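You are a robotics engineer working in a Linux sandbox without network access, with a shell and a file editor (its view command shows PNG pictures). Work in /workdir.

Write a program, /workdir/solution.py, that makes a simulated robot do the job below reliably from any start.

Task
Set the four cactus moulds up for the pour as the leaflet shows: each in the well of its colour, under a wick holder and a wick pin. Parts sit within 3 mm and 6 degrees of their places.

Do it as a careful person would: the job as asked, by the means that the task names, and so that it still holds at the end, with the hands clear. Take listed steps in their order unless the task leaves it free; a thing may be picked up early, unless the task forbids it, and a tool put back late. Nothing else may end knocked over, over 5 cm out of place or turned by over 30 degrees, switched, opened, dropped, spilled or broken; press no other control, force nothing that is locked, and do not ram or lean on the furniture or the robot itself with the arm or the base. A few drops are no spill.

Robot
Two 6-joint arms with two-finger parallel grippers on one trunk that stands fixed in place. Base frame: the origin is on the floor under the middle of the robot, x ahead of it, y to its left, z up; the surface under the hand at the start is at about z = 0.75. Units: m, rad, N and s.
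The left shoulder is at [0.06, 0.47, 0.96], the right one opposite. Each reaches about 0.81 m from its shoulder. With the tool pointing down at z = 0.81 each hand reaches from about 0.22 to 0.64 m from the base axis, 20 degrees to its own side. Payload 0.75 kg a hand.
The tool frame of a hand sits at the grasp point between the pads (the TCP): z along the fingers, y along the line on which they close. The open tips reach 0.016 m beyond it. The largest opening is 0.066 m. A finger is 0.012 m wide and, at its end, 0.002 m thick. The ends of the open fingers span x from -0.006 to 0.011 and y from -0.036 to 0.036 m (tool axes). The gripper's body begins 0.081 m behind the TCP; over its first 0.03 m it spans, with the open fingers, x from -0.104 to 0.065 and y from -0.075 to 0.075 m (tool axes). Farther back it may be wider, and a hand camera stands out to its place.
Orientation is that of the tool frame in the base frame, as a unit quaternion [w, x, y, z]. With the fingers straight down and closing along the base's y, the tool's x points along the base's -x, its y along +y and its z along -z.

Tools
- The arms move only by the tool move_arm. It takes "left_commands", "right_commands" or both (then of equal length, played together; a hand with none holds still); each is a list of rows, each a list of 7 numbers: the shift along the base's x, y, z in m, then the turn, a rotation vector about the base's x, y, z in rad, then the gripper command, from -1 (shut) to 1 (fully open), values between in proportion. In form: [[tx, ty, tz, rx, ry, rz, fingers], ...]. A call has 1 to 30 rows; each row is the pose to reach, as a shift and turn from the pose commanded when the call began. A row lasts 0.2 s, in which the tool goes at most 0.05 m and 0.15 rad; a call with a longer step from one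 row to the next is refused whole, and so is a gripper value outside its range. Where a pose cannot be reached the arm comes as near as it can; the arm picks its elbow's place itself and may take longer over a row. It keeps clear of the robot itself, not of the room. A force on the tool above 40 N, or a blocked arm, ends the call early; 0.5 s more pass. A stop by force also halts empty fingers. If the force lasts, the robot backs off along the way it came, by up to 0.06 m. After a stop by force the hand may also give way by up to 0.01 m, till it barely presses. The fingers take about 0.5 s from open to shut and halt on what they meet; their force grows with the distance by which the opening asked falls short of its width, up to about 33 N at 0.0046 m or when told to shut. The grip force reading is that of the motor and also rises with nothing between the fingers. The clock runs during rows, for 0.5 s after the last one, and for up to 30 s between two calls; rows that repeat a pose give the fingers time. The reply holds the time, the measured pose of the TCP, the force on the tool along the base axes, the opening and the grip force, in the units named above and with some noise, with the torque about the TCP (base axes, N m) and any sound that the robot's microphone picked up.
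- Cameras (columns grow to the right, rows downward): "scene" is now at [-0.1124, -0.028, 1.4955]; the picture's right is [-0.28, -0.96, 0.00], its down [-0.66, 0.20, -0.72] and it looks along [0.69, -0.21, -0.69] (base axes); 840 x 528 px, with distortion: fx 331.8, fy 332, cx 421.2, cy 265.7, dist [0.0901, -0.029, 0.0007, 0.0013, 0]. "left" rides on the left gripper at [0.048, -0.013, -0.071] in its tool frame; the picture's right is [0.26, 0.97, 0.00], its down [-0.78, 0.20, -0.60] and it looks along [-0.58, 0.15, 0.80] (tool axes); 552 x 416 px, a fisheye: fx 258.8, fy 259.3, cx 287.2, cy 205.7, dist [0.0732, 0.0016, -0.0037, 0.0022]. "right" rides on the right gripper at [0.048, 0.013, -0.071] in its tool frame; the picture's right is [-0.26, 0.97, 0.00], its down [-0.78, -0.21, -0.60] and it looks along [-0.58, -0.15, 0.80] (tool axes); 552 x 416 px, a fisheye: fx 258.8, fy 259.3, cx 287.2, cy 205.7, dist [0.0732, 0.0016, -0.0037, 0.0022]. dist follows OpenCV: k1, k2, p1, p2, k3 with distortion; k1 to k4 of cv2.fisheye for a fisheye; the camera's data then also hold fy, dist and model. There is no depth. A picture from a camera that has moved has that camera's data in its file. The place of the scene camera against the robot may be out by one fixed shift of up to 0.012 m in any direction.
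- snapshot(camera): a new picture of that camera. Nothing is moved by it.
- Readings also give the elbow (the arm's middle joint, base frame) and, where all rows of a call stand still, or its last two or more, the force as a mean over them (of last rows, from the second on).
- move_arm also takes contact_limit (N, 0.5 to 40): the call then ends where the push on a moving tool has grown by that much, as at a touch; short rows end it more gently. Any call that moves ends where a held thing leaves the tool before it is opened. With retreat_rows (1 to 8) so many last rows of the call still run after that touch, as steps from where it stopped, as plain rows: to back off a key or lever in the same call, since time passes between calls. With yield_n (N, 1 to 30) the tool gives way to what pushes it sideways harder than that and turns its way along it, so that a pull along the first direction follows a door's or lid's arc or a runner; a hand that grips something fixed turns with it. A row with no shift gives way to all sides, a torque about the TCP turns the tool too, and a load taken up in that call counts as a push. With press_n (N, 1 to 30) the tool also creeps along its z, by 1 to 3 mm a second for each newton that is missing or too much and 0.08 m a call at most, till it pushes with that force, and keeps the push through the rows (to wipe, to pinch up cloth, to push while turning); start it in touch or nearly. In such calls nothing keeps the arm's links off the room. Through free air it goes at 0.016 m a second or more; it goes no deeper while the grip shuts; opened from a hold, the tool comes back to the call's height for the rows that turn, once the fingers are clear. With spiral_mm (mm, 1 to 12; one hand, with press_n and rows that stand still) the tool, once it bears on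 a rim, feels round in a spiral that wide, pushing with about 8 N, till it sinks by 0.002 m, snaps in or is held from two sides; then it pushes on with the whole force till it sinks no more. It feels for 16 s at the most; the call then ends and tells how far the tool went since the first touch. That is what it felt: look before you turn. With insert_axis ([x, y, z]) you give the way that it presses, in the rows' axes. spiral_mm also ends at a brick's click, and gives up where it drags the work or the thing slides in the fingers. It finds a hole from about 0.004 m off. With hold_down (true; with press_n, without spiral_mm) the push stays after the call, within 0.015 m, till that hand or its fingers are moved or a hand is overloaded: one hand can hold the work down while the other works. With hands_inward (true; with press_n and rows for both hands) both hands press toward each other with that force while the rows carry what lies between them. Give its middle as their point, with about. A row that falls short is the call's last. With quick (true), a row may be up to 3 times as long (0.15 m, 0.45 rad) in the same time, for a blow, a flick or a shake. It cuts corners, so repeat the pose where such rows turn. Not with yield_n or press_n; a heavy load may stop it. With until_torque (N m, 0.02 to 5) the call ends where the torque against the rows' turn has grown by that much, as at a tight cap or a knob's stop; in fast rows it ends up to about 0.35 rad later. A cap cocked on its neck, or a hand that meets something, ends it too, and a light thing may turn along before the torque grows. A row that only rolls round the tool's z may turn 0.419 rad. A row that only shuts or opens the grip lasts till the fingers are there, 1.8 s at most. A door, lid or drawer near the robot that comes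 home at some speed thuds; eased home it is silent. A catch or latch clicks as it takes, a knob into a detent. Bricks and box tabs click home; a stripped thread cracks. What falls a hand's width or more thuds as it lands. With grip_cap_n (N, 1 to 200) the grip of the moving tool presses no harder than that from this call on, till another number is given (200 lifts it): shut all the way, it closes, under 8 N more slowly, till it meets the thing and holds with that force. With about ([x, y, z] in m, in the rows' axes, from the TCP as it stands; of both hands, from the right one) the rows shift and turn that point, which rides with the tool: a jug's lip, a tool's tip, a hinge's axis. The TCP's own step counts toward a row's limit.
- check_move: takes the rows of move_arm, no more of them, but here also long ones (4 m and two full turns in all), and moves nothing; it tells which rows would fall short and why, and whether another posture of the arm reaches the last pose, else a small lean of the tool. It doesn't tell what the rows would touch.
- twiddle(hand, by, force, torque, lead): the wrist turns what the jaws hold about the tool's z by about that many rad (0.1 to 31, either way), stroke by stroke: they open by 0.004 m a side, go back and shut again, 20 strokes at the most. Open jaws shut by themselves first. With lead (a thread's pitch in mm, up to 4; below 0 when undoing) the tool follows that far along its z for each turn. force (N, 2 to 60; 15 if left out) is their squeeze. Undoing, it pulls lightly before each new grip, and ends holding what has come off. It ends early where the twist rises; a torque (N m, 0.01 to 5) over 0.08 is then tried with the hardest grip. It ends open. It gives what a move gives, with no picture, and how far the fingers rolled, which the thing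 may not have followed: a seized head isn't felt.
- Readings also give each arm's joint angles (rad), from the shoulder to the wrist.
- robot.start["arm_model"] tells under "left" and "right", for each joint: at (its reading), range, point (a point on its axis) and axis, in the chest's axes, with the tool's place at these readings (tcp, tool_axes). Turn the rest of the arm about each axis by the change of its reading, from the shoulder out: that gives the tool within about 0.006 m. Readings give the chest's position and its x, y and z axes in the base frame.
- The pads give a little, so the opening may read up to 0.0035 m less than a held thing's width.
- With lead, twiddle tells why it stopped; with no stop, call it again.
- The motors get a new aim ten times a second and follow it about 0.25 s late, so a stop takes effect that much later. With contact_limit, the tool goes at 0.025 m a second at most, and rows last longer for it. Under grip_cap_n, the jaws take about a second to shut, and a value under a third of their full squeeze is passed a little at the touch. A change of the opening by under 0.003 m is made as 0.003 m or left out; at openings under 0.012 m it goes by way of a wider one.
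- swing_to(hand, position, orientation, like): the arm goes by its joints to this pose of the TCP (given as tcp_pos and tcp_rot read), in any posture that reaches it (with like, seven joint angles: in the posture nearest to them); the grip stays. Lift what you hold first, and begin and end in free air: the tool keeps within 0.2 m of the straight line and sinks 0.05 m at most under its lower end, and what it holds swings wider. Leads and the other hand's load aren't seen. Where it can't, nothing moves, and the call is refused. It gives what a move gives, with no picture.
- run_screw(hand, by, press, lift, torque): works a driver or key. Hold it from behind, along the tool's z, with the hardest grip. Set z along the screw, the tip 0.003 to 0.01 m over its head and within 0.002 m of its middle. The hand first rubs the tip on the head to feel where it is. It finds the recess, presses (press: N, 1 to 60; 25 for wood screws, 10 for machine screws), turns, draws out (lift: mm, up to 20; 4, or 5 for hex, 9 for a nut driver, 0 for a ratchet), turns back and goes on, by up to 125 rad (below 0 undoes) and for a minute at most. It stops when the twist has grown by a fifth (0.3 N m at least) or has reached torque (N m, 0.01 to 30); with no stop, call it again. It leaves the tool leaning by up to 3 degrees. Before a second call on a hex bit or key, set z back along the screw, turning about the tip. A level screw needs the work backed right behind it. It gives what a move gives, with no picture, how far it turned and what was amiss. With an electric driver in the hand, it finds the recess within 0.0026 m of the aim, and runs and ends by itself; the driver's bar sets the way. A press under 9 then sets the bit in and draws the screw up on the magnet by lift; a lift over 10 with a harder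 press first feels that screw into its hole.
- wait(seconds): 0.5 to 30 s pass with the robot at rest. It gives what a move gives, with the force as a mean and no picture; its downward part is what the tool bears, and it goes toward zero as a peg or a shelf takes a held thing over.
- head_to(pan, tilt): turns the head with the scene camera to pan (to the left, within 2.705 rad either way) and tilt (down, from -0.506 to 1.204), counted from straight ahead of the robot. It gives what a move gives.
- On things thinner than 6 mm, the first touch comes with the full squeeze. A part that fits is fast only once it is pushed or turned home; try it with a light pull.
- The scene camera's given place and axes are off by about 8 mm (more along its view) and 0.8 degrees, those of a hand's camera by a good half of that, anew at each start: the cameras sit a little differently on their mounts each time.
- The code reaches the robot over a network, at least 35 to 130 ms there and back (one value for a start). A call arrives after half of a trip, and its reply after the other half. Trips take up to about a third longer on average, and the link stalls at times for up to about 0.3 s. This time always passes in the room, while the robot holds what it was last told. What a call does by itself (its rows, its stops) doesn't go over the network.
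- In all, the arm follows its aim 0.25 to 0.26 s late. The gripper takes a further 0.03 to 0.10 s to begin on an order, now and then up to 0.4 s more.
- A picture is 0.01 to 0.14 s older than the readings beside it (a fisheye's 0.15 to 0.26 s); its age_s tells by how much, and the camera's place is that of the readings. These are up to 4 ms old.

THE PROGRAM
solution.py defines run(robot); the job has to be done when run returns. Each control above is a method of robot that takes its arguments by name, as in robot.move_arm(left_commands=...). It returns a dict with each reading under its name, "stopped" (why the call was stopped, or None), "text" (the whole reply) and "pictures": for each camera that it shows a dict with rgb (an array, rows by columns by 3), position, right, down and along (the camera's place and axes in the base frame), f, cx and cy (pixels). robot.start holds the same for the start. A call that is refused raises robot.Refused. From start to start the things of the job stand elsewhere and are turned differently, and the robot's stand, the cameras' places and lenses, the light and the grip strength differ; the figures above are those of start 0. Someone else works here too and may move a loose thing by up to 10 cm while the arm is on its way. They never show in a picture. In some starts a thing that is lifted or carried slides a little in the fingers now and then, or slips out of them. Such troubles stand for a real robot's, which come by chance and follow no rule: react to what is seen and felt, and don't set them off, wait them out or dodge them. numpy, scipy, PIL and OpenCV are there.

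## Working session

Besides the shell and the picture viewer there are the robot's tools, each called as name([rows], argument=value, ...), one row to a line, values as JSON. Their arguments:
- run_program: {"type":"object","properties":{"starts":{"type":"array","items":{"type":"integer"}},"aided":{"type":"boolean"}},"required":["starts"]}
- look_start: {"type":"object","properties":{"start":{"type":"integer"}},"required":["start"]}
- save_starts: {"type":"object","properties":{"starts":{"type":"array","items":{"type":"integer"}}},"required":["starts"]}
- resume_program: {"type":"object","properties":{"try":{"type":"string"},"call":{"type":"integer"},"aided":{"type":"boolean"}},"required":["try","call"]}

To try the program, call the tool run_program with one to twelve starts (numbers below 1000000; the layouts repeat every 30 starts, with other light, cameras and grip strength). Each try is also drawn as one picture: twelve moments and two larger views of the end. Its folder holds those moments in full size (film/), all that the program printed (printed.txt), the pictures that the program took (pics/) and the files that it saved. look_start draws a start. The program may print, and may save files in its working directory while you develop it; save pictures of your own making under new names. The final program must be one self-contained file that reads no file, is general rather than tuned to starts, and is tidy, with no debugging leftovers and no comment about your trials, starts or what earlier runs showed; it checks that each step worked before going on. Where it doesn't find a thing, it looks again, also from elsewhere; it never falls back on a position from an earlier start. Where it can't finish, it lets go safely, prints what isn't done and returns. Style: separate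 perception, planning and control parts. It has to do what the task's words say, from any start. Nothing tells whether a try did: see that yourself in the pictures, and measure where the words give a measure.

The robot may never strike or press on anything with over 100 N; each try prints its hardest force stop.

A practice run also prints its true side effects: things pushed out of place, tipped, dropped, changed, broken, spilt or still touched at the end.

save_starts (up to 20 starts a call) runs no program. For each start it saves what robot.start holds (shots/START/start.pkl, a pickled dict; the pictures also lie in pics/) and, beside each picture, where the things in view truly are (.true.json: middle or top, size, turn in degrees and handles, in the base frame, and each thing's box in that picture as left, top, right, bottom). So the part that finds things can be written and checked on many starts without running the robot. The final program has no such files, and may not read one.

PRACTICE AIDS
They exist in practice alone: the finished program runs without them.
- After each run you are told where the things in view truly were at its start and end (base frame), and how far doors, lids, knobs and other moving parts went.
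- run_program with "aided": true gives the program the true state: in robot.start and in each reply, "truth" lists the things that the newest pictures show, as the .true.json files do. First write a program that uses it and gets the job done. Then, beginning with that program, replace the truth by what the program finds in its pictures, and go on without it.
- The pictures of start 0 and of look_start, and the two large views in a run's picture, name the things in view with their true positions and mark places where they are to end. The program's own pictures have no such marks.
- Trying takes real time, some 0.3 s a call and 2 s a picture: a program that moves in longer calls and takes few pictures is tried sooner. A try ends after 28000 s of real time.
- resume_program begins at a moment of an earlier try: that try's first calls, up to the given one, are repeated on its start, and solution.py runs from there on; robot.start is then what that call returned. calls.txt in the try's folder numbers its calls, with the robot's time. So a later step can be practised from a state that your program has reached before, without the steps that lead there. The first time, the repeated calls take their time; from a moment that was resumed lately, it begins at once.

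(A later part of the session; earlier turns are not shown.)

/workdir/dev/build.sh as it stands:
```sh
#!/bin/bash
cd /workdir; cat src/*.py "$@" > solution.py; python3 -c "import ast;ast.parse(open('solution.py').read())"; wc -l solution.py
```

```bash
cd /workdir; cat src/50_control.py; cat dev/hook.py
```

```text
# ============================================================================= control

class Mishap(Exception):
    """A step didn't go as it should."""


class Load(Body):
    """A held part, at its pose in the tool frame.  bias takes that pose to the one at which it fits a picture best."""

    def __init__(self, part, at, width):
        shape = part.shape
        if isinstance(shape, Mould):
            shape = shape.squeezed(at[1, :3], width + 2.1 * MM)        # the pads give a little
        elif isinstance(shape, Pin):
            shape = Pin(held=True)
        super().__init__(shape, at, spread(0.7, 0.7) if isinstance(shape, Pin) else spread([1.5, 1.5, 4], 1.5))
        self.part, self.origin, self.width, self.bias, self.tries = part, part.at, width, np.eye(4), 0


class Softness:
    """How far an arm's joints come to rest from their commands.

    Each joint sags under the arm's weight and stops short by its friction, against the way it last went.
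    A Kalman filter corrects both from where each free move ends.
    """
    SAG = np.array([[0, 0, 0], [21, 9, 1], [0, 7, 2], [0, 0, 0], [0, 0, 6], [0, 0, 0]]) * 1e-3     # per lever
    FRICTION, FRICTION_PER_SAG = np.array([2.7, 4, 4, 3, 3, 3.5]) * 1e-3, 0.45
    DOUBT = np.array([1, 4, 3, 2, 2, 1, 0.7, 2, 2, 1, 1.5, 1.5]) * 1e-3
    SCATTER = spread(0.2, 0.6)

    def __init__(self, kinematics):
        self.kinematics = kinematics
        self.way = np.zeros(6)
        self.correction, self.doubt = np.zeros(12), np.diag(self.DOUBT ** 2)

    def moved(self, change):
        self.way += (np.sign(change) - self.way) * (1 - np.exp(-np.abs(change) / 3e-3))
        self.doubt += np.diag(self.DOUBT ** 2) * np.linalg.norm(change[:3]) * np.repeat([0.5, 0.2], 6)

    def command(self, joints):
        """The command that brings the arm to rest at these joints."""
        sag = self.SAG @ self.kinematics.levers(joints)
        friction = self.FRICTION + self.FRICTION_PER_SAG * np.abs(sag) + self.correction[6:]
        return joints - sag - self.correction[:6] + friction * self.way

    def learn(self, asked, reached):
        slope = np.hstack([np.eye(6), -np.diag(self.way)])
        to_joints = np.linalg.pinv(self.kinematics.forward(reached)[1], 1e-3)
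        noise = to_joints @ self.SCATTER @ to_joints.T + np.diag((0.7e-3 + self.FRICTION * (1 - self.way ** 2)) ** 2)
        self.doubt += np.diag(self.DOUBT ** 2) * 0.01
        gain = self.doubt @ slope.T @ np.linalg.inv(slope @ self.doubt @ slope.T + noise)
        self.correction += gain @ np.clip(reached - asked, -0.03, 0.03)
        self.doubt -= gain @ slope @ self.doubt


class Arm:
    """Drives one soft arm so that its tool truly comes to the pose asked."""
    ROW = {False: (25 * MM, 0.08), True: (4 * MM, 0.03)}    # the longest row of a brisk and of a gentle move
    EMPTY = 0.6 * MM                                        # shut fingers that read less hold nothing

    def __init__(self, robot, side):
        self.robot, self.side = robot, side
        start = robot.start
        self.kinematics = Kinematics(start["arm_model"][side], pose(np.array(start["chest axes"]).T, start["chest position"]))
        self.aim = self.read_pose(start)
        self.calibration = Calibration(self.kinematics, inverse(self.aim) @ View(start["pictures"][side]).read)
        self.softness = Softness(self.kinematics)
        self.joints, self.fingers, self.load = self.kinematics.home, 1.0, None
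        self.take(start)

    @property
    def tool(self):
        return self.calibration.tool(self.joints)

    @property
    def dropped(self):
        return self.load is not None and self.width < max(self.load.width - 8 * MM, self.EMPTY)

    def read_pose(self, reply):
        w, x, y, z = reply[self.side + "_tcp_rot"]
        return pose(Rotation.from_quat([x, y, z, w]).as_matrix(), reply[self.side + "_tcp_pos"])

    def take(self, reply):
        rough = np.array(reply[self.side + "_joint angles"])[Kinematics.USED]
        joints = self.kinematics.solve(self.read_pose(reply), rough)
        joints = rough if joints is None else joints
        self.calibration.moved(joints - self.joints)
        self.joints, self.width = joints, reply[self.side + "_gripper_width"]

    def send(self, aims, **options):
        """Plays commanded poses, a row each."""
        for first in range(0, len(aims), 30):
            some = aims[first:first + 30]
            rows = [[*(T - self.aim)[:3, 3], *turn_vector(T[:3, :3] @ self.aim[:3, :3].T), self.fingers] for T in some]
            reply = self.robot.move_arm(**{self.side + "_commands": np.array(rows).tolist()}, **options)
            self.take(reply)
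            self.aim = some[-1]
            if reply["stopped"]:
                self.aim = self.read_pose(reply)
                self.take(self.robot.wait(seconds=1.5))         # time for fingers that have lost their part to shut
                raise Mishap(f"the {self.side} arm stopped: {reply['stopped']}")
            if self.dropped:
                raise Mishap(f"the {self.side} hand has lost its part")

    def follow(self, tools, gently=False, free=True):
        """Takes the tool through these true poses.  free: it is not expected to touch anything."""
        tools = [self.tool] + list(tools)
        changes = np.array([change_between(A, B) for A, B in zip(tools, tools[1:])])
        step, angle = self.ROW[gently]
        lengths = np.maximum(np.linalg.norm(changes[:, 3:], axis=1) / step, np.linalg.norm(changes[:, :3], axis=1) / angle) + 1e-6
        ends = np.cumsum(lengths)
        count = int(1.25 * ends[-1]) + 2
        joints, aims = self.joints, []
        for share in np.arange(1, count + 1) / count:
            done = ends[-1] * (share - 0.6 * np.sin(2 * np.pi * share) / (2 * np.pi))
            k = min(np.searchsorted(ends, done), len(ends) - 1)
            before, joints = joints, self.calibration.joints(nudged(tools[k], changes[k] * (1 + (done - ends[k]) / lengths[k])), joints)
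            if joints is None:
                raise Mishap(f"a pose is out of the {self.side} arm's reach")
            self.softness.moved(joints - before)
            aims.append(self.kinematics.forward(self.softness.command(joints))[0])
        self.send(self.evened(aims) + aims[-1:] * 2, **({"contact_limit": 30} if gently else {}))
        if free:
            self.softness.learn(joints, self.joints)

    def evened(self, aims):
        """These commanded poses, with more put in where a step would be too long for a row."""
        rows = []
        for A, B in zip([self.aim] + aims, aims):
            change = change_between(A, B)
            count = int(max(np.linalg.norm(change[3:]) / 0.045, np.linalg.norm(change[:3]) / 0.135)) + 1
            rows += [nudged(A, change * (k + 1) / count) for k in range(count)]
        return rows

    def move(self, tool, gently=False, free=True):
        self.follow([tool], gently, free)

    def open(self, width):
        self.fingers = float(np.clip(2 * width / Fingers.WIDEST - 1, -1, 1))
        self.send([self.aim] * 3)

    def shut(self, force):
        self.fingers = -1.0
        self.send([self.aim] * 6, grip_cap_n=force)

    def swing(self, aim):
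        """Swings through free air to a pose as the robot reads it; this also makes the commanded pose known."""
        x, y, z, w = Rotation.from_matrix(aim[:3, :3]).as_quat()
        like = np.insert(self.kinematics.postures(aim[None])[0][0], 2, 0)
        reply = self.robot.swing_to(hand=self.side, position=aim[:3, 3].tolist(), orientation=[w, x, y, z], like=like.tolist())
        self.take(reply)
        self.aim = self.read_pose(reply) if reply["stopped"] else aim


# ---- development hook
import pickle, time, traceback
_LOG = []
_run = run


class _Spy:
    def __init__(self, robot):
        self._robot, self.start, self.Refused, self.n, self.truth = robot, robot.start, robot.Refused, 0, None

    def __getattr__(self, name):
        f = getattr(self._robot, name)

        def call(**kw):
            r = f(**kw)
            self.n += 1
            e = {k: v for k, v in r.items() if k not in ("pictures", "arm_model")}
            if name == "snapshot":
                e["pic"] = {k: v for k, v in r["pictures"][kw["camera"]].items() if k != "rgb"}
            _LOG.append(dict(ev="call", n=self.n, name=name, kw=kw, reply=e))
            return r
        return call


def _state(b):
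    return None if b is None else (None if b.at is None else b.at.copy(), None if b.doubt is None else b.doubt.copy())


def _wrap(cls, name, before=None, after=None):
    f = getattr(cls, name)

    def g(self, *a, **k):
        e = dict(ev=name, n0=_SPY.n)
        if before:
            e.update(before(self, *a, **k))
        _LOG.append(e)
        t = time.process_time()
        try:
            r = f(self, *a, **k)
        except Exception as x:
            e["error"] = repr(x)
            if not isinstance(x, Mishap) and not hasattr(x, "noted"):
                x.noted = True
                _LOG.append(dict(ev="mishap", n=_SPY.n, text=traceback.format_exc()[-900:]))
            raise
        finally:
            e["n"], e["cpu"] = _SPY.n, time.process_time() - t
        if after:
            e.update(after(self, r, *a, **k))
        return r
    g.__name__ = name
    setattr(cls, name, g)


def _all(scene):
    return [scene.board, scene.stand] + scene.parts


def _scene(s):
    B = _all(s)
    return dict(bodies=[_state(b) for b in B], lost=[B.index(b) for b in s.lost], seated={(k.kind.__name__, k.colour): B.index(b) for k, b in s.seated.items()})


def _pre_look(self, arm, *a, **k):
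    c = arm.calibration
    return dict(side=arm.side, joints=arm.joints.copy(), width=arm.width, mount=c.mount.copy(), prior=c.camera(arm.joints), bodies0=[_state(b) for b in _all(self.scene)],
                lost=[_all(self.scene).index(b) for b in self.scene.lost], load0=_state(arm.load), squash=arm.load and getattr(arm.load.shape, 'points', None), held=_all(self.scene).index(arm.load.part) if arm.load else None)


def _post_look(self, r, arm, *a, **k):
    B = _all(self.scene)
    return dict(camera=r and r.camera, tool=arm.tool, bodies=[_state(b) for b in B], load=_state(arm.load), cal=arm.calibration.state.copy(), bias=arm.load and arm.load.bias,
                shares=r and {(B.index(b) if b in B else "load"): s for b, s in r.shares.items()})


_wrap(Eyes, "look", _pre_look, _post_look)
_wrap(Arm, "follow", lambda s, tools, gently=False, free=True: dict(side=s.side, start=s.tool, target=list(tools)[-1], gently=gently, free=free, q0=s.joints.copy()),
      lambda s, r, *a, **k: dict(tool=s.tool, aim=s.aim.copy(), corr=s.softness.correction.copy(), drag=s.softness.way.copy(), q=s.joints.copy()))
_wrap(Job, "pick", lambda s, part, leg: dict(side=leg.arm.side, part=_all(s.scene).index(part), at=part.at.copy(), grasp=leg.grasp, opening=leg.opening))
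_wrap(Job, "place", lambda s, arm, where, *a, **k: dict(side=arm.side, goal=where()))
_wrap(Job, "advance", lambda s, seat: dict(seat=(seat.kind.__name__, seat.colour)))
_wrap(Scene, "hints", lambda s, part, *a: dict(part=_all(s).index(part)), lambda s, r, *a: dict(points=r))
_wrap(Scene, "find", lambda s, part, *a, **k: dict(part=_all(s).index(part), state=_scene(s)), lambda s, r, part, *a, **k: dict(found=part not in s.lost, at=_state(part)))
_wrap(Scene, "accept", lambda s, part: dict(part=_all(s).index(part), at=inverse(s.stand.at) @ part.at), lambda s, r, part: dict(ok=r))
_wrap(Job, "recover")
_wrap(Job, "prepare")
_wrap(Job, "set_down")
_wrap(Job, "park")
_wrap(Job, "examine", lambda s, part, point: dict(point=point))
_wrap(Job, "calibrate")
_wrap(Job, "inspect")
_wrap(Job, "search")
_wrap(Eyes, "survey", None, lambda s, r: dict(ok=r is not None, camera=r and r.camera, head=s.head, bodies=[_state(b) for b in _all(s.scene)]))
_wrap(Eyes, "find_mount", None, lambda s, r, arm, view: dict(ok=r, mount=arm.calibration.mount))
_mishap_init = Mishap.__init__


def _noted(self, *a):
    _LOG.append(dict(ev="mishap", n=_SPY.n, text=a[0]))
    _mishap_init(self, *a)


Mishap.__init__ = _noted


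def run(robot):
    global _SPY
    _SPY = _Spy(robot)
    _LOG.append(dict(ev="start", truth=robot.start.get("truth"), model=robot.start["arm_model"]))
    t = time.process_time()
    import builtins
    said = []

    def short(*a):
        text = " ".join(map(str, a))
        said.append(text)
        if len(said) <= 14 or text.startswith("not done"):
            builtins.print(_SPY.n, text[:70].replace("the ", ""))
    globals()["print"] = short
    try:
        _run(_SPY)
    except Exception:
        builtins.print(traceback.format_exc()[-600:])
    builtins.print("calls", _SPY.n, "cpu %.0f" % (time.process_time() - t), "mishaps", sum(e["ev"] == "mishap" for e in _LOG))
    pickle.dump(_LOG, open("log.pkl", "wb"))
```

```bash
cd /workdir; cat src/60_job.py
```

```text
# ============================================================================= the job

class Job:
    HEAD_POSES = ((-0.15, 0.95), (0.3, 0.85), (-0.6, 0.85))     # pan and tilt
    PREPARATIONS, LEGS_PER_SEAT, INSPECTIONS, APPROACHES, SEARCHES = 3, 24, 5, 10, 3

    def __init__(self, robot):
        self.robot, self.scene = robot, Scene()
        self.eyes = Eyes(robot, self.scene)
        self.arms = [Arm(robot, side) for side in ("left", "right")]
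        self.busy = None            # the arm that is out over the board
        self.last = None            # the part that was handled last
        self.searches = Counter()   # how often each lost part has been searched for in vain
        self.ready = False          # whether the kit is found and the arms are calibrated
        self.upset = False          # whether the last step went wrong

    @property
    def load(self):
        return self.busy and self.busy.load

    # ---- getting about

    def park_pose(self, arm):
        return pose(DOWN, [0.3, np.copysign(0.52, arm.kinematics.shoulder[1]), 1.03])

    def use(self, arm):
        """Makes room for this arm."""
        if self.busy is not arm:
            self.park()
        self.busy = arm

    def park(self):
        """Draws the busy arm back; with a part in its hand it remains the busy one."""
        if self.busy:
            self.travel(self.busy, self.park_pose(self.busy))
            self.busy.swing(self.park_pose(self.busy))
            self.busy = self.busy if self.load else None

    def travel(self, arm, goal):
        for run in plan_route(self.scene, arm, goal):
            if len(run) > 1 or np.linalg.norm((run[0] - arm.tool)[:3, 3]) > 4 * MM:
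                arm.follow(run)

    def go_to_see(self, point, distance, unlike=(), axis=None):
        """Brings the hand that suits best to where it sees this point; gives its arm, or None if neither can."""
        views = [(*plan_view(self.scene, arm, point, distance, unlike, axis), arm) for arm in self.arms]
        tool, cost, arm = min(views, key=lambda view: view[1] - (view[2] is self.busy))
        if not np.isfinite(cost):
            return None
        self.use(arm)
        self.travel(arm, tool)
        arm.open(Fingers.WIDEST)
        return arm

    # ---- looking

    def look(self, arm, expected=None):
        """A look with a hand's camera, which has to show the kit, and the expected part, where they are believed to be."""
        sight = self.eyes.look(arm) or self.eyes.look(arm)
        if sight is None or self.scene.stand in sight.absent:
            raise Mishap(f"the {arm.side} camera doesn't show the kit where it should be")
        missed = [body for body in self.scene.parts if body in sight.absent or body is expected and sight.shares.get(body, 0) < 0.5]
        for part in missed:
            self.scene.lose(part)
        if missed:
            raise Mishap("a part isn't where it was")
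        return sight

    def wide_sights(self, part):
        """Looks in which a lost part may show: at its last place, from the head, then all over the board and round it."""
        points = list(flat_grid(self.scene.board.at, (0.07, 0.4), 0.133))
        if part.at is not None:
            last = transform(part.at, part.shape.middle)
            points = [last, None] + sorted(points, key=lambda point: np.linalg.norm(point - last))
        for point in points:
            if point is None:
                self.park()
                sight = self.eyes.survey()
            else:
                arm = self.go_to_see(point, 0.22)
                sight = arm and self.eyes.look(arm)
            if sight:
                yield sight

    def examine(self, part, point):
        """Looks at a point from close by and from two sides; tells whether that has found a lost part.

        A mould that has shown neither its mouth nor its base plainly gets a third look, along its axis.
        """
        def and_one_more(sights, axis=None):
            arm = self.go_to_see(point, 0.16, [sight.camera[:3, 3] for sight in sights], axis)
            return sights + [self.look(arm)] if arm else sights

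        sights = and_one_more(and_one_more([]))
        if len(sights) > 1 and self.scene.find(part, sights, point) and isinstance(part.shape, Mould):
            point, axis = transform(part.at, part.shape.middle), part.at[:3, 2]
            if all(abs(unit(sight.camera[:3, 3] - point) @ axis) < 0.4 for sight in sights):
                self.scene.lose(part)
                self.scene.find(part, and_one_more(sights, axis), point)
        return part not in self.scene.lost

    def search(self, part):
        """Searches for a lost part till a close look has found it, or there is nowhere else to look."""
        tried = []
        for sight in self.wide_sights(part):
            for point in self.scene.hints(part, sight):
                if all(np.linalg.norm(point - other) > 25 * MM for other in tried):
                    tried.append(point)
                    if self.examine(part, point):
                        self.searches[part] = 0
                        return self.scene.accept(part)
        self.searches[part] += 1

    def inspect(self):
        """Looks at every well from close by, with empty hands; a part that isn't seated after all is a mishap."""
        self.set_down()
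        for colour in COLOURS:
            arm = self.go_to_see(transform(self.scene.seat_pose(Seat(Holder, colour)), Z * 10 * MM), 0.15)
            if arm is not None:
                shares = self.look(arm).shares
                for seat, part in list(self.scene.seated.items()):
                    if seat.colour == colour and shares.get(part, 1) < 0.35:
                        self.scene.lose(part)
                        raise Mishap(f"the {colour} well isn't as it was left")

    # ---- getting ready

    def prepare(self):
        for arm in self.arms:
            arm.swing(self.park_pose(arm))
        self.busy = None
        for pan, tilt in self.HEAD_POSES:
            self.robot.head_to(pan=pan, tilt=tilt)
            sight = self.eyes.survey()
            if sight:
                break
        else:
            raise Mishap("the stand isn't to be seen")
        for part in list(self.scene.lost):
            if self.scene.find(part, [sight]) and (not upright(part.at) or self.scene.accept(part)):
                self.scene.lose(part)       # such a pose has to be borne out from close by
        for arm in self.arms[::-1]:
            self.calibrate(arm)

    def calibrate(self, arm):
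        """Learns afresh where the arm truly is, from a wide view of the kit."""
        self.use(arm)
        side, mount = np.sign(arm.kinematics.shoulder[1]), arm.calibration.mount
        for x, y in ((-0.06, 0.16), (-0.1, 0.1), (-0.03, 0.22), (-0.12, 0.2), (-0.04, 0.06)):
            arm.calibration = Calibration(arm.kinematics, mount)
            tool, cost = plan_view(self.scene, arm, transform(self.scene.stand.at, [x, side * y, 0.02]), 0.22)
            if np.isfinite(cost):
                self.travel(arm, tool)
                view = self.eyes.picture(arm.side)
                sight = (self.ready or self.eyes.find_mount(arm, view)) and self.eyes.look(arm, view)
                if sight and min(sight.shares.get(self.scene.stand, 0), sight.shares.get(self.scene.board, 1) + 0.1) > 0.65:
                    return
        raise Mishap(f"the {arm.side} camera can't be matched to the kit")

    # ---- picking up

    def pick(self, part, leg):
        arm, grasp, shape, handling = leg.arm, leg.grasp, part.shape, HANDLING[type(part.shape)]
        self.use(arm)
        self.travel(arm, shifted(part.at @ grasp, Z * 45 * MM))
        arm.open(leg.opening)
        self.look(arm, part)
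        if self.scene.accept(part):
            return
        arm.move(shifted(part.at @ grasp, Z * 17 * MM))
        self.look(arm, part)
        for attempt in range(4):
            arm.move(part.at @ grasp, gently=True)
            self.look(arm)
            error = (arm.tool - part.at @ grasp)[:3, 3] / (1 + 0.25 * attempt)
            if np.linalg.norm(error[:2]) < 2 * MM and abs(error[2]) < 1.4 * MM:
                break
            arm.move(shifted(part.at @ grasp, Z * 8 * MM))
        else:
            raise Mishap("the hand doesn't come to the part")
        arm.shut(handling.grip)
        if not max(leg.width - 7 * MM, arm.EMPTY) < arm.width < leg.width + 3 * MM:
            arm.open(leg.opening)
            self.scene.lose(part)
            raise Mishap("the grasp missed")
        at = inverse(arm.tool) @ part.at
        at[1, 3] -= transform(at @ grasp, Fingers.TIP)[1]       # the fingers have centred it
        arm.load, part.at = Load(part, at, arm.width), None
        if not isinstance(shape, Pin) and self.look(arm).shares[arm.load] > 0.55:
            self.eyes.gauge_load(arm, arm.load.origin)
        axis = arm.load.origin[:3, 2]
        out = axis if isinstance(shape, Pin) and 5 * DEG < angle_between(axis, Z) < 50 * DEG else Z
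        arm.move(within_reach(arm, shifted(arm.tool, out * (handling.entry + 12 * MM))), gently=True, free=False)
        self.look(arm)

    def fetch(self, seat):
        """Picks up a part for this seat; gives the pose at which to put it down for another grasp, if it needs one."""
        scene = self.scene
        for part in list(scene.lost):
            needed = part in scene.suited(seat) and set(scene.suited(seat)) <= set(scene.lost)
            if self.searches[part] < (self.SEARCHES if needed else 1):
                self.search(part)
        if seat in scene.seated:
            return None
        goal = scene.seat_pose(seat)
        parts = [part for part in scene.suited(seat) if part not in scene.lost]
        for part in sorted(parts, key=lambda part: (part is not self.last, np.linalg.norm((part.at - goal)[:3, 3]))):
            leg = plan_leg(scene, self.arms, part, goal)
            if leg is not None:
                self.last = part
                self.pick(part, leg)
                return leg.stop
        for part in parts:
            scene.lose(part)
        raise Mishap("no part for it can be found and grasped")

    # ---- putting down

    def place(self, arm, where, entry):
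        """Lowers the held part to the pose where(), which it enters at that height, and lets it go.

        It goes down by stages.  Where it isn't lined up, or catches, it rises for a new approach.
        """
        load, shape = arm.load, arm.load.shape
        before, inside = HANDLING[type(shape)].play
        stages = [(entry + 3 * MM, before), (entry - 6 * MM, inside)] if entry else []

        def lower(height, play=np.inf):
            """Tells whether the part has come down to this height, lined up within play."""
            arm.move(shifted(where() @ option, Z * height) @ inverse(load.at), gently=True, free=height > entry + 2.5 * MM)
            if height < entry:
                self.scene.jostle()
            if self.look(arm).shares[load] < 0.3:
                raise Mishap("the held part doesn't show where it should")
            sideways, upward, tilt = misfit(shape, arm.tool @ load.at, where())
            return sideways < play and upward < height + 2.7 * MM and tilt < 3 * DEG

        for attempt in range(self.APPROACHES):
            plan = plan_placing(self.scene, arm, [where()], entry)
            if plan is None:
                raise Mishap("the part has come to sit too badly in the fingers")
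            _, option, gap = plan
            above = shifted(where() @ option, Z * (entry + 22 * MM)) @ inverse(load.at)
            if attempt == 0 or np.linalg.norm(change_between(arm.tool, above)[:3]) > 15 * DEG:
                self.travel(arm, above)
            self.look(arm)
            lower(entry + 9 * MM + gap * (not entry))
            if all(lower(height, play * (1 + 0.1 * attempt)) for height, play in stages):
                gap = (plan_placing(self.scene, arm, [where()], entry) or plan)[2]
                if lower(gap):
                    return self.release(arm, where() @ option)
            upward = misfit(shape, arm.tool @ load.at, where())[1]
            arm.move(within_reach(arm, shifted(arm.tool, Z * (entry + 16 * MM - upward))), gently=True, free=False)
        raise Mishap("the part doesn't go in")

    def release(self, arm, goal):
        """Lets the held part go over the goal pose, draws back and sees where it has come to rest."""
        part, arm.load = arm.load.part, None
        part.at, part.doubt = goal, level_doubt(goal, [1.5, 1.5, 3], [1.5, 1.5, 1.5])
        arm.open(part.shape.WIDTH + RELEASE_ROOM)
        arm.move(within_reach(arm, shifted(arm.tool, Z * 30 * MM)), gently=True)
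        sight = self.look(arm, part)
        if not self.scene.accept(part):
            self.scene.settle(part, sight)

    def set_down(self, stop=None):
        """Puts the held part down: at the stop, or else back where it was, or else on any free place."""
        arm, load, scene = self.busy, self.load, self.scene
        if load is None:
            return
        free = free_places(scene, load.shape, room(scene), rests(load.shape)[:2])
        free = sorted(free, key=lambda at: np.linalg.norm((at - arm.tool)[:2, 3]))
        back = [load.origin] if load.tries < 3 and angle_between(load.origin[:3, 2], Z) < 3 * DEG else []
        for places in ([] if stop is None else [stop], back, free[:len(free) // 4], free):
            sunk = len(places) == 1 and room(scene).depth(places[0][None], np.vstack(load.shape.pieces), 0)[0] > 5 * MM
            entry = HANDLING[type(load.shape)].entry * sunk
            plan = plan_placing(scene, arm, places, entry)
            if plan is not None:
                return self.place(arm, lambda: plan[0], entry)
        raise Mishap("there is nowhere to put the part down")

    def let_go(self):
        """The last resort: lowers the held part to just over whatever lies under it, and opens the hand."""
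        arm = self.busy
        if arm.load:
            lift = lift_needed(room(self.scene), arm.tool[None], arm.width, 2 * MM, arm.load)[0]
            arm.move(shifted(arm.tool, Z * min(lift, 0)), gently=True, free=False)
            self.give_up_load(arm)
            arm.open(Fingers.WIDEST)

    def give_up_load(self, arm):
        """Counts the part that was in this hand as lost, last seen on whatever lies under the hand."""
        part, at, arm.load = arm.load.part, arm.tool @ arm.load.at, None
        part.at = shifted(at, Z * room(self.scene).depth(at[None], part.shape.points, 0)[0])
        self.scene.lose(part)

    # ---- the whole of it

    def advance(self, seat):
        """Brings a part one leg nearer to this seat."""
        stop = None if self.load else self.fetch(seat)
        arm, entry = self.busy, HANDLING[seat.kind].entry
        if self.load:
            arm.load.tries += 1
            if (stop is None and arm.load.tries < 3 and arm.load.part in self.scene.suited(seat)
                    and plan_placing(self.scene, arm, [self.scene.seat_pose(seat)], entry)):
                self.place(arm, lambda: self.scene.seat_pose(seat), entry)
            elif arm.load.tries < 6:
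                self.set_down(stop)
            else:
                self.let_go()

    def recover(self):
        """After a mishap: draws the hand up and finds out how things stand."""
        scene, arm, sight = self.scene, self.busy, None
        scene.jostle()
        if arm:
            if arm.dropped:
                self.give_up_load(arm)
            arm.move(plan_rise(scene, arm, 0 if arm.load else 30 * MM), gently=True, free=False)
            arm.swing(arm.aim)
            if not arm.load:
                arm.open(Fingers.WIDEST)
            sight = self.eyes.look(arm)
        if sight is None or scene.stand in sight.absent:
            self.park()
            self.eyes.survey()
        if arm and sight is None:
            self.calibrate(arm)

    def attempt(self, step, *arguments):
        """Takes a step, after clearing up if the last one went wrong; tells whether it went well."""
        try:
            if self.upset and self.ready:
                self.recover()
            self.upset = False
            step(*arguments)
        except Exception as trouble:
            print(f"{step.__name__}: {trouble}")
            self.upset = True
        return not self.upset

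    def next_seat(self, legs):
        return next((seat for seat in SEATS if seat not in self.scene.seated and legs[seat] < self.LEGS_PER_SEAT
                     and all(other in self.scene.seated for other in below(seat))), None)

    def work(self):
        """Fills the seats in their order, as far as it can, and inspects them; tells whether the inspection went well."""
        self.ready = any(self.attempt(self.prepare) for _ in range(self.PREPARATIONS))
        legs = Counter()
        while self.ready and legs[None] < self.INSPECTIONS:
            seat = self.next_seat(legs)
            legs[seat] += 1
            if seat is not None:
                self.attempt(self.advance, seat)
            elif self.attempt(self.inspect) and self.next_seat(legs) is None:
                return True
        return False

    def finish(self, inspected):
        """Leaves the hands empty and clear, and tells what isn't done."""
        for step in (self.set_down, self.set_down, self.let_go):
            if self.load:
                self.attempt(step)
        if not any(self.attempt(self.park) for _ in range(2)):
            print("not done: the hands are not drawn back")
        for seat in SEATS:
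            if seat not in self.scene.seated:
                print(f"not done: the {seat.kind.__name__.lower()} at the {seat.colour} well")
        if not inspected:
            print("not done: the last check of the wells")


def run(robot):
    job = Job(robot)
    job.finish(job.work())
```

```bash
cd /workdir; dev/build.sh dev/hook.py; export OMP_NUM_THREADS=1; python3 dev/drops.py 031_start304 2>&1 | head -90
```

```text
2329 solution.py
6 # calibrate
11 pick Mpu right tilt 0 lean 15
26 place [0.0 -120.0 8.0] tilt 0
31 MISHAP THROWN
38   hints Mpu right [-115.4 164.9 24] [-115.4 164.9 25]
47   find Mpu [-115.1 164.8 25.4]t89 z-153 x-63 | M[-115.0 165.0 25.0]t90 y-65
51   find Mpu [-114.8 164.7 25.4]t89 z-155 x-65 
51 pick Mpu right tilt 89 lean 29
67 # set_down
67 place [-139.9 10.3 0.1] tilt 0
80 pick Mpu right tilt 0 lean 7
97 place [0.0 -120.0 8.0] tilt 0
112 pick Mye right tilt 0 lean 21
117 MISHAP a part isn't where it was
124   hints Mye right [-95.4 238.6 20.2]
130   find Mye [-96.0 238.6 20.2]t0 z1 x-8 | M[-96.0 239.0 20.0]t0 y-98
130 pick Mye right tilt 0 lean 15
147 MISHAP the hand doesn't come to the part
151 pick Mye right tilt 0 lean 15
162 place [0.0 -40.0 8.0] tilt 0
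168 MISHAP THROWN
175   hints Mye right [-5.8 39.3 42.1] [-23.7 34.1 73.1] [-5.8 37.3 42.1]
181   find Mye [2.3 39.4 37.1]t28 z153 x-4 | M[2.0 39.0 36.0]t28 y-139
181 pick Mye right tilt 28 lean 28
193 place [0.0 -40.0 8.0] tilt 0
208 pick Mbl right tilt 0 lean 26
221 place [0.0 40.0 8.0] tilt 0
236 pick Mpi left tilt 0 lean 15
250 # set_down
250 place [-108.4 234.0 0.3] tilt 0
259 pick Mpi right tilt 0 lean 15
275 place [0.0 120.0 8.0] tilt 0
281 MISHAP THROWN
288   hints Mpi right
291   hints Mpi scene [71.9 -116 80.7] [57.9 -111.1 84.7] [-45 126.1 74.2]
297   find Mpi - | M[-12.0 -77.0 60.0]t49 y-85
304   find Mpi - 
307   hints Mpi right
310   hints Mpi right
313   hints Mpi right [8.1 -155.5 73.8] [57.1 -163.1 48.6] [68 -159 41.6]
319   find Mpi - 
328   find Mpi - 
334   hints Mpi right [84.7 -220.9 42.4] [37.1 -146.3 75.6] [62.1 -155.1 47.6]
344   find Mpi - 
352   find Mpi - 
355   hints Mpi right
358   hints Mpi right [71.7 -273.3 36.4] [67.8 -279.3 42.4] [66.3 -216.3 41.5]
368   find Mpi - 
373   hints Mpi right
376   hints Mpi right
379   hints Mpi right
382   hints Mpi right
386   hints Mpi right
389   hints Mpi right
394   hints Mpi left
397   hints Mpi left [-0.5 120.5 27]
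408   find Mpi - 
408 MISHAP no part for it can be found and grasped
412 MISHAP no part for it can be found and grasped
416 MISHAP no part for it can be found and grasped
420 MISHAP no part for it can be found and grasped
424 MISHAP no part for it can be found and grasped
428 MISHAP no part for it can be found and grasped
432 MISHAP no part for it can be found and grasped
436 MISHAP no part for it can be found and grasped
440 # inspect
440 # set_down
```

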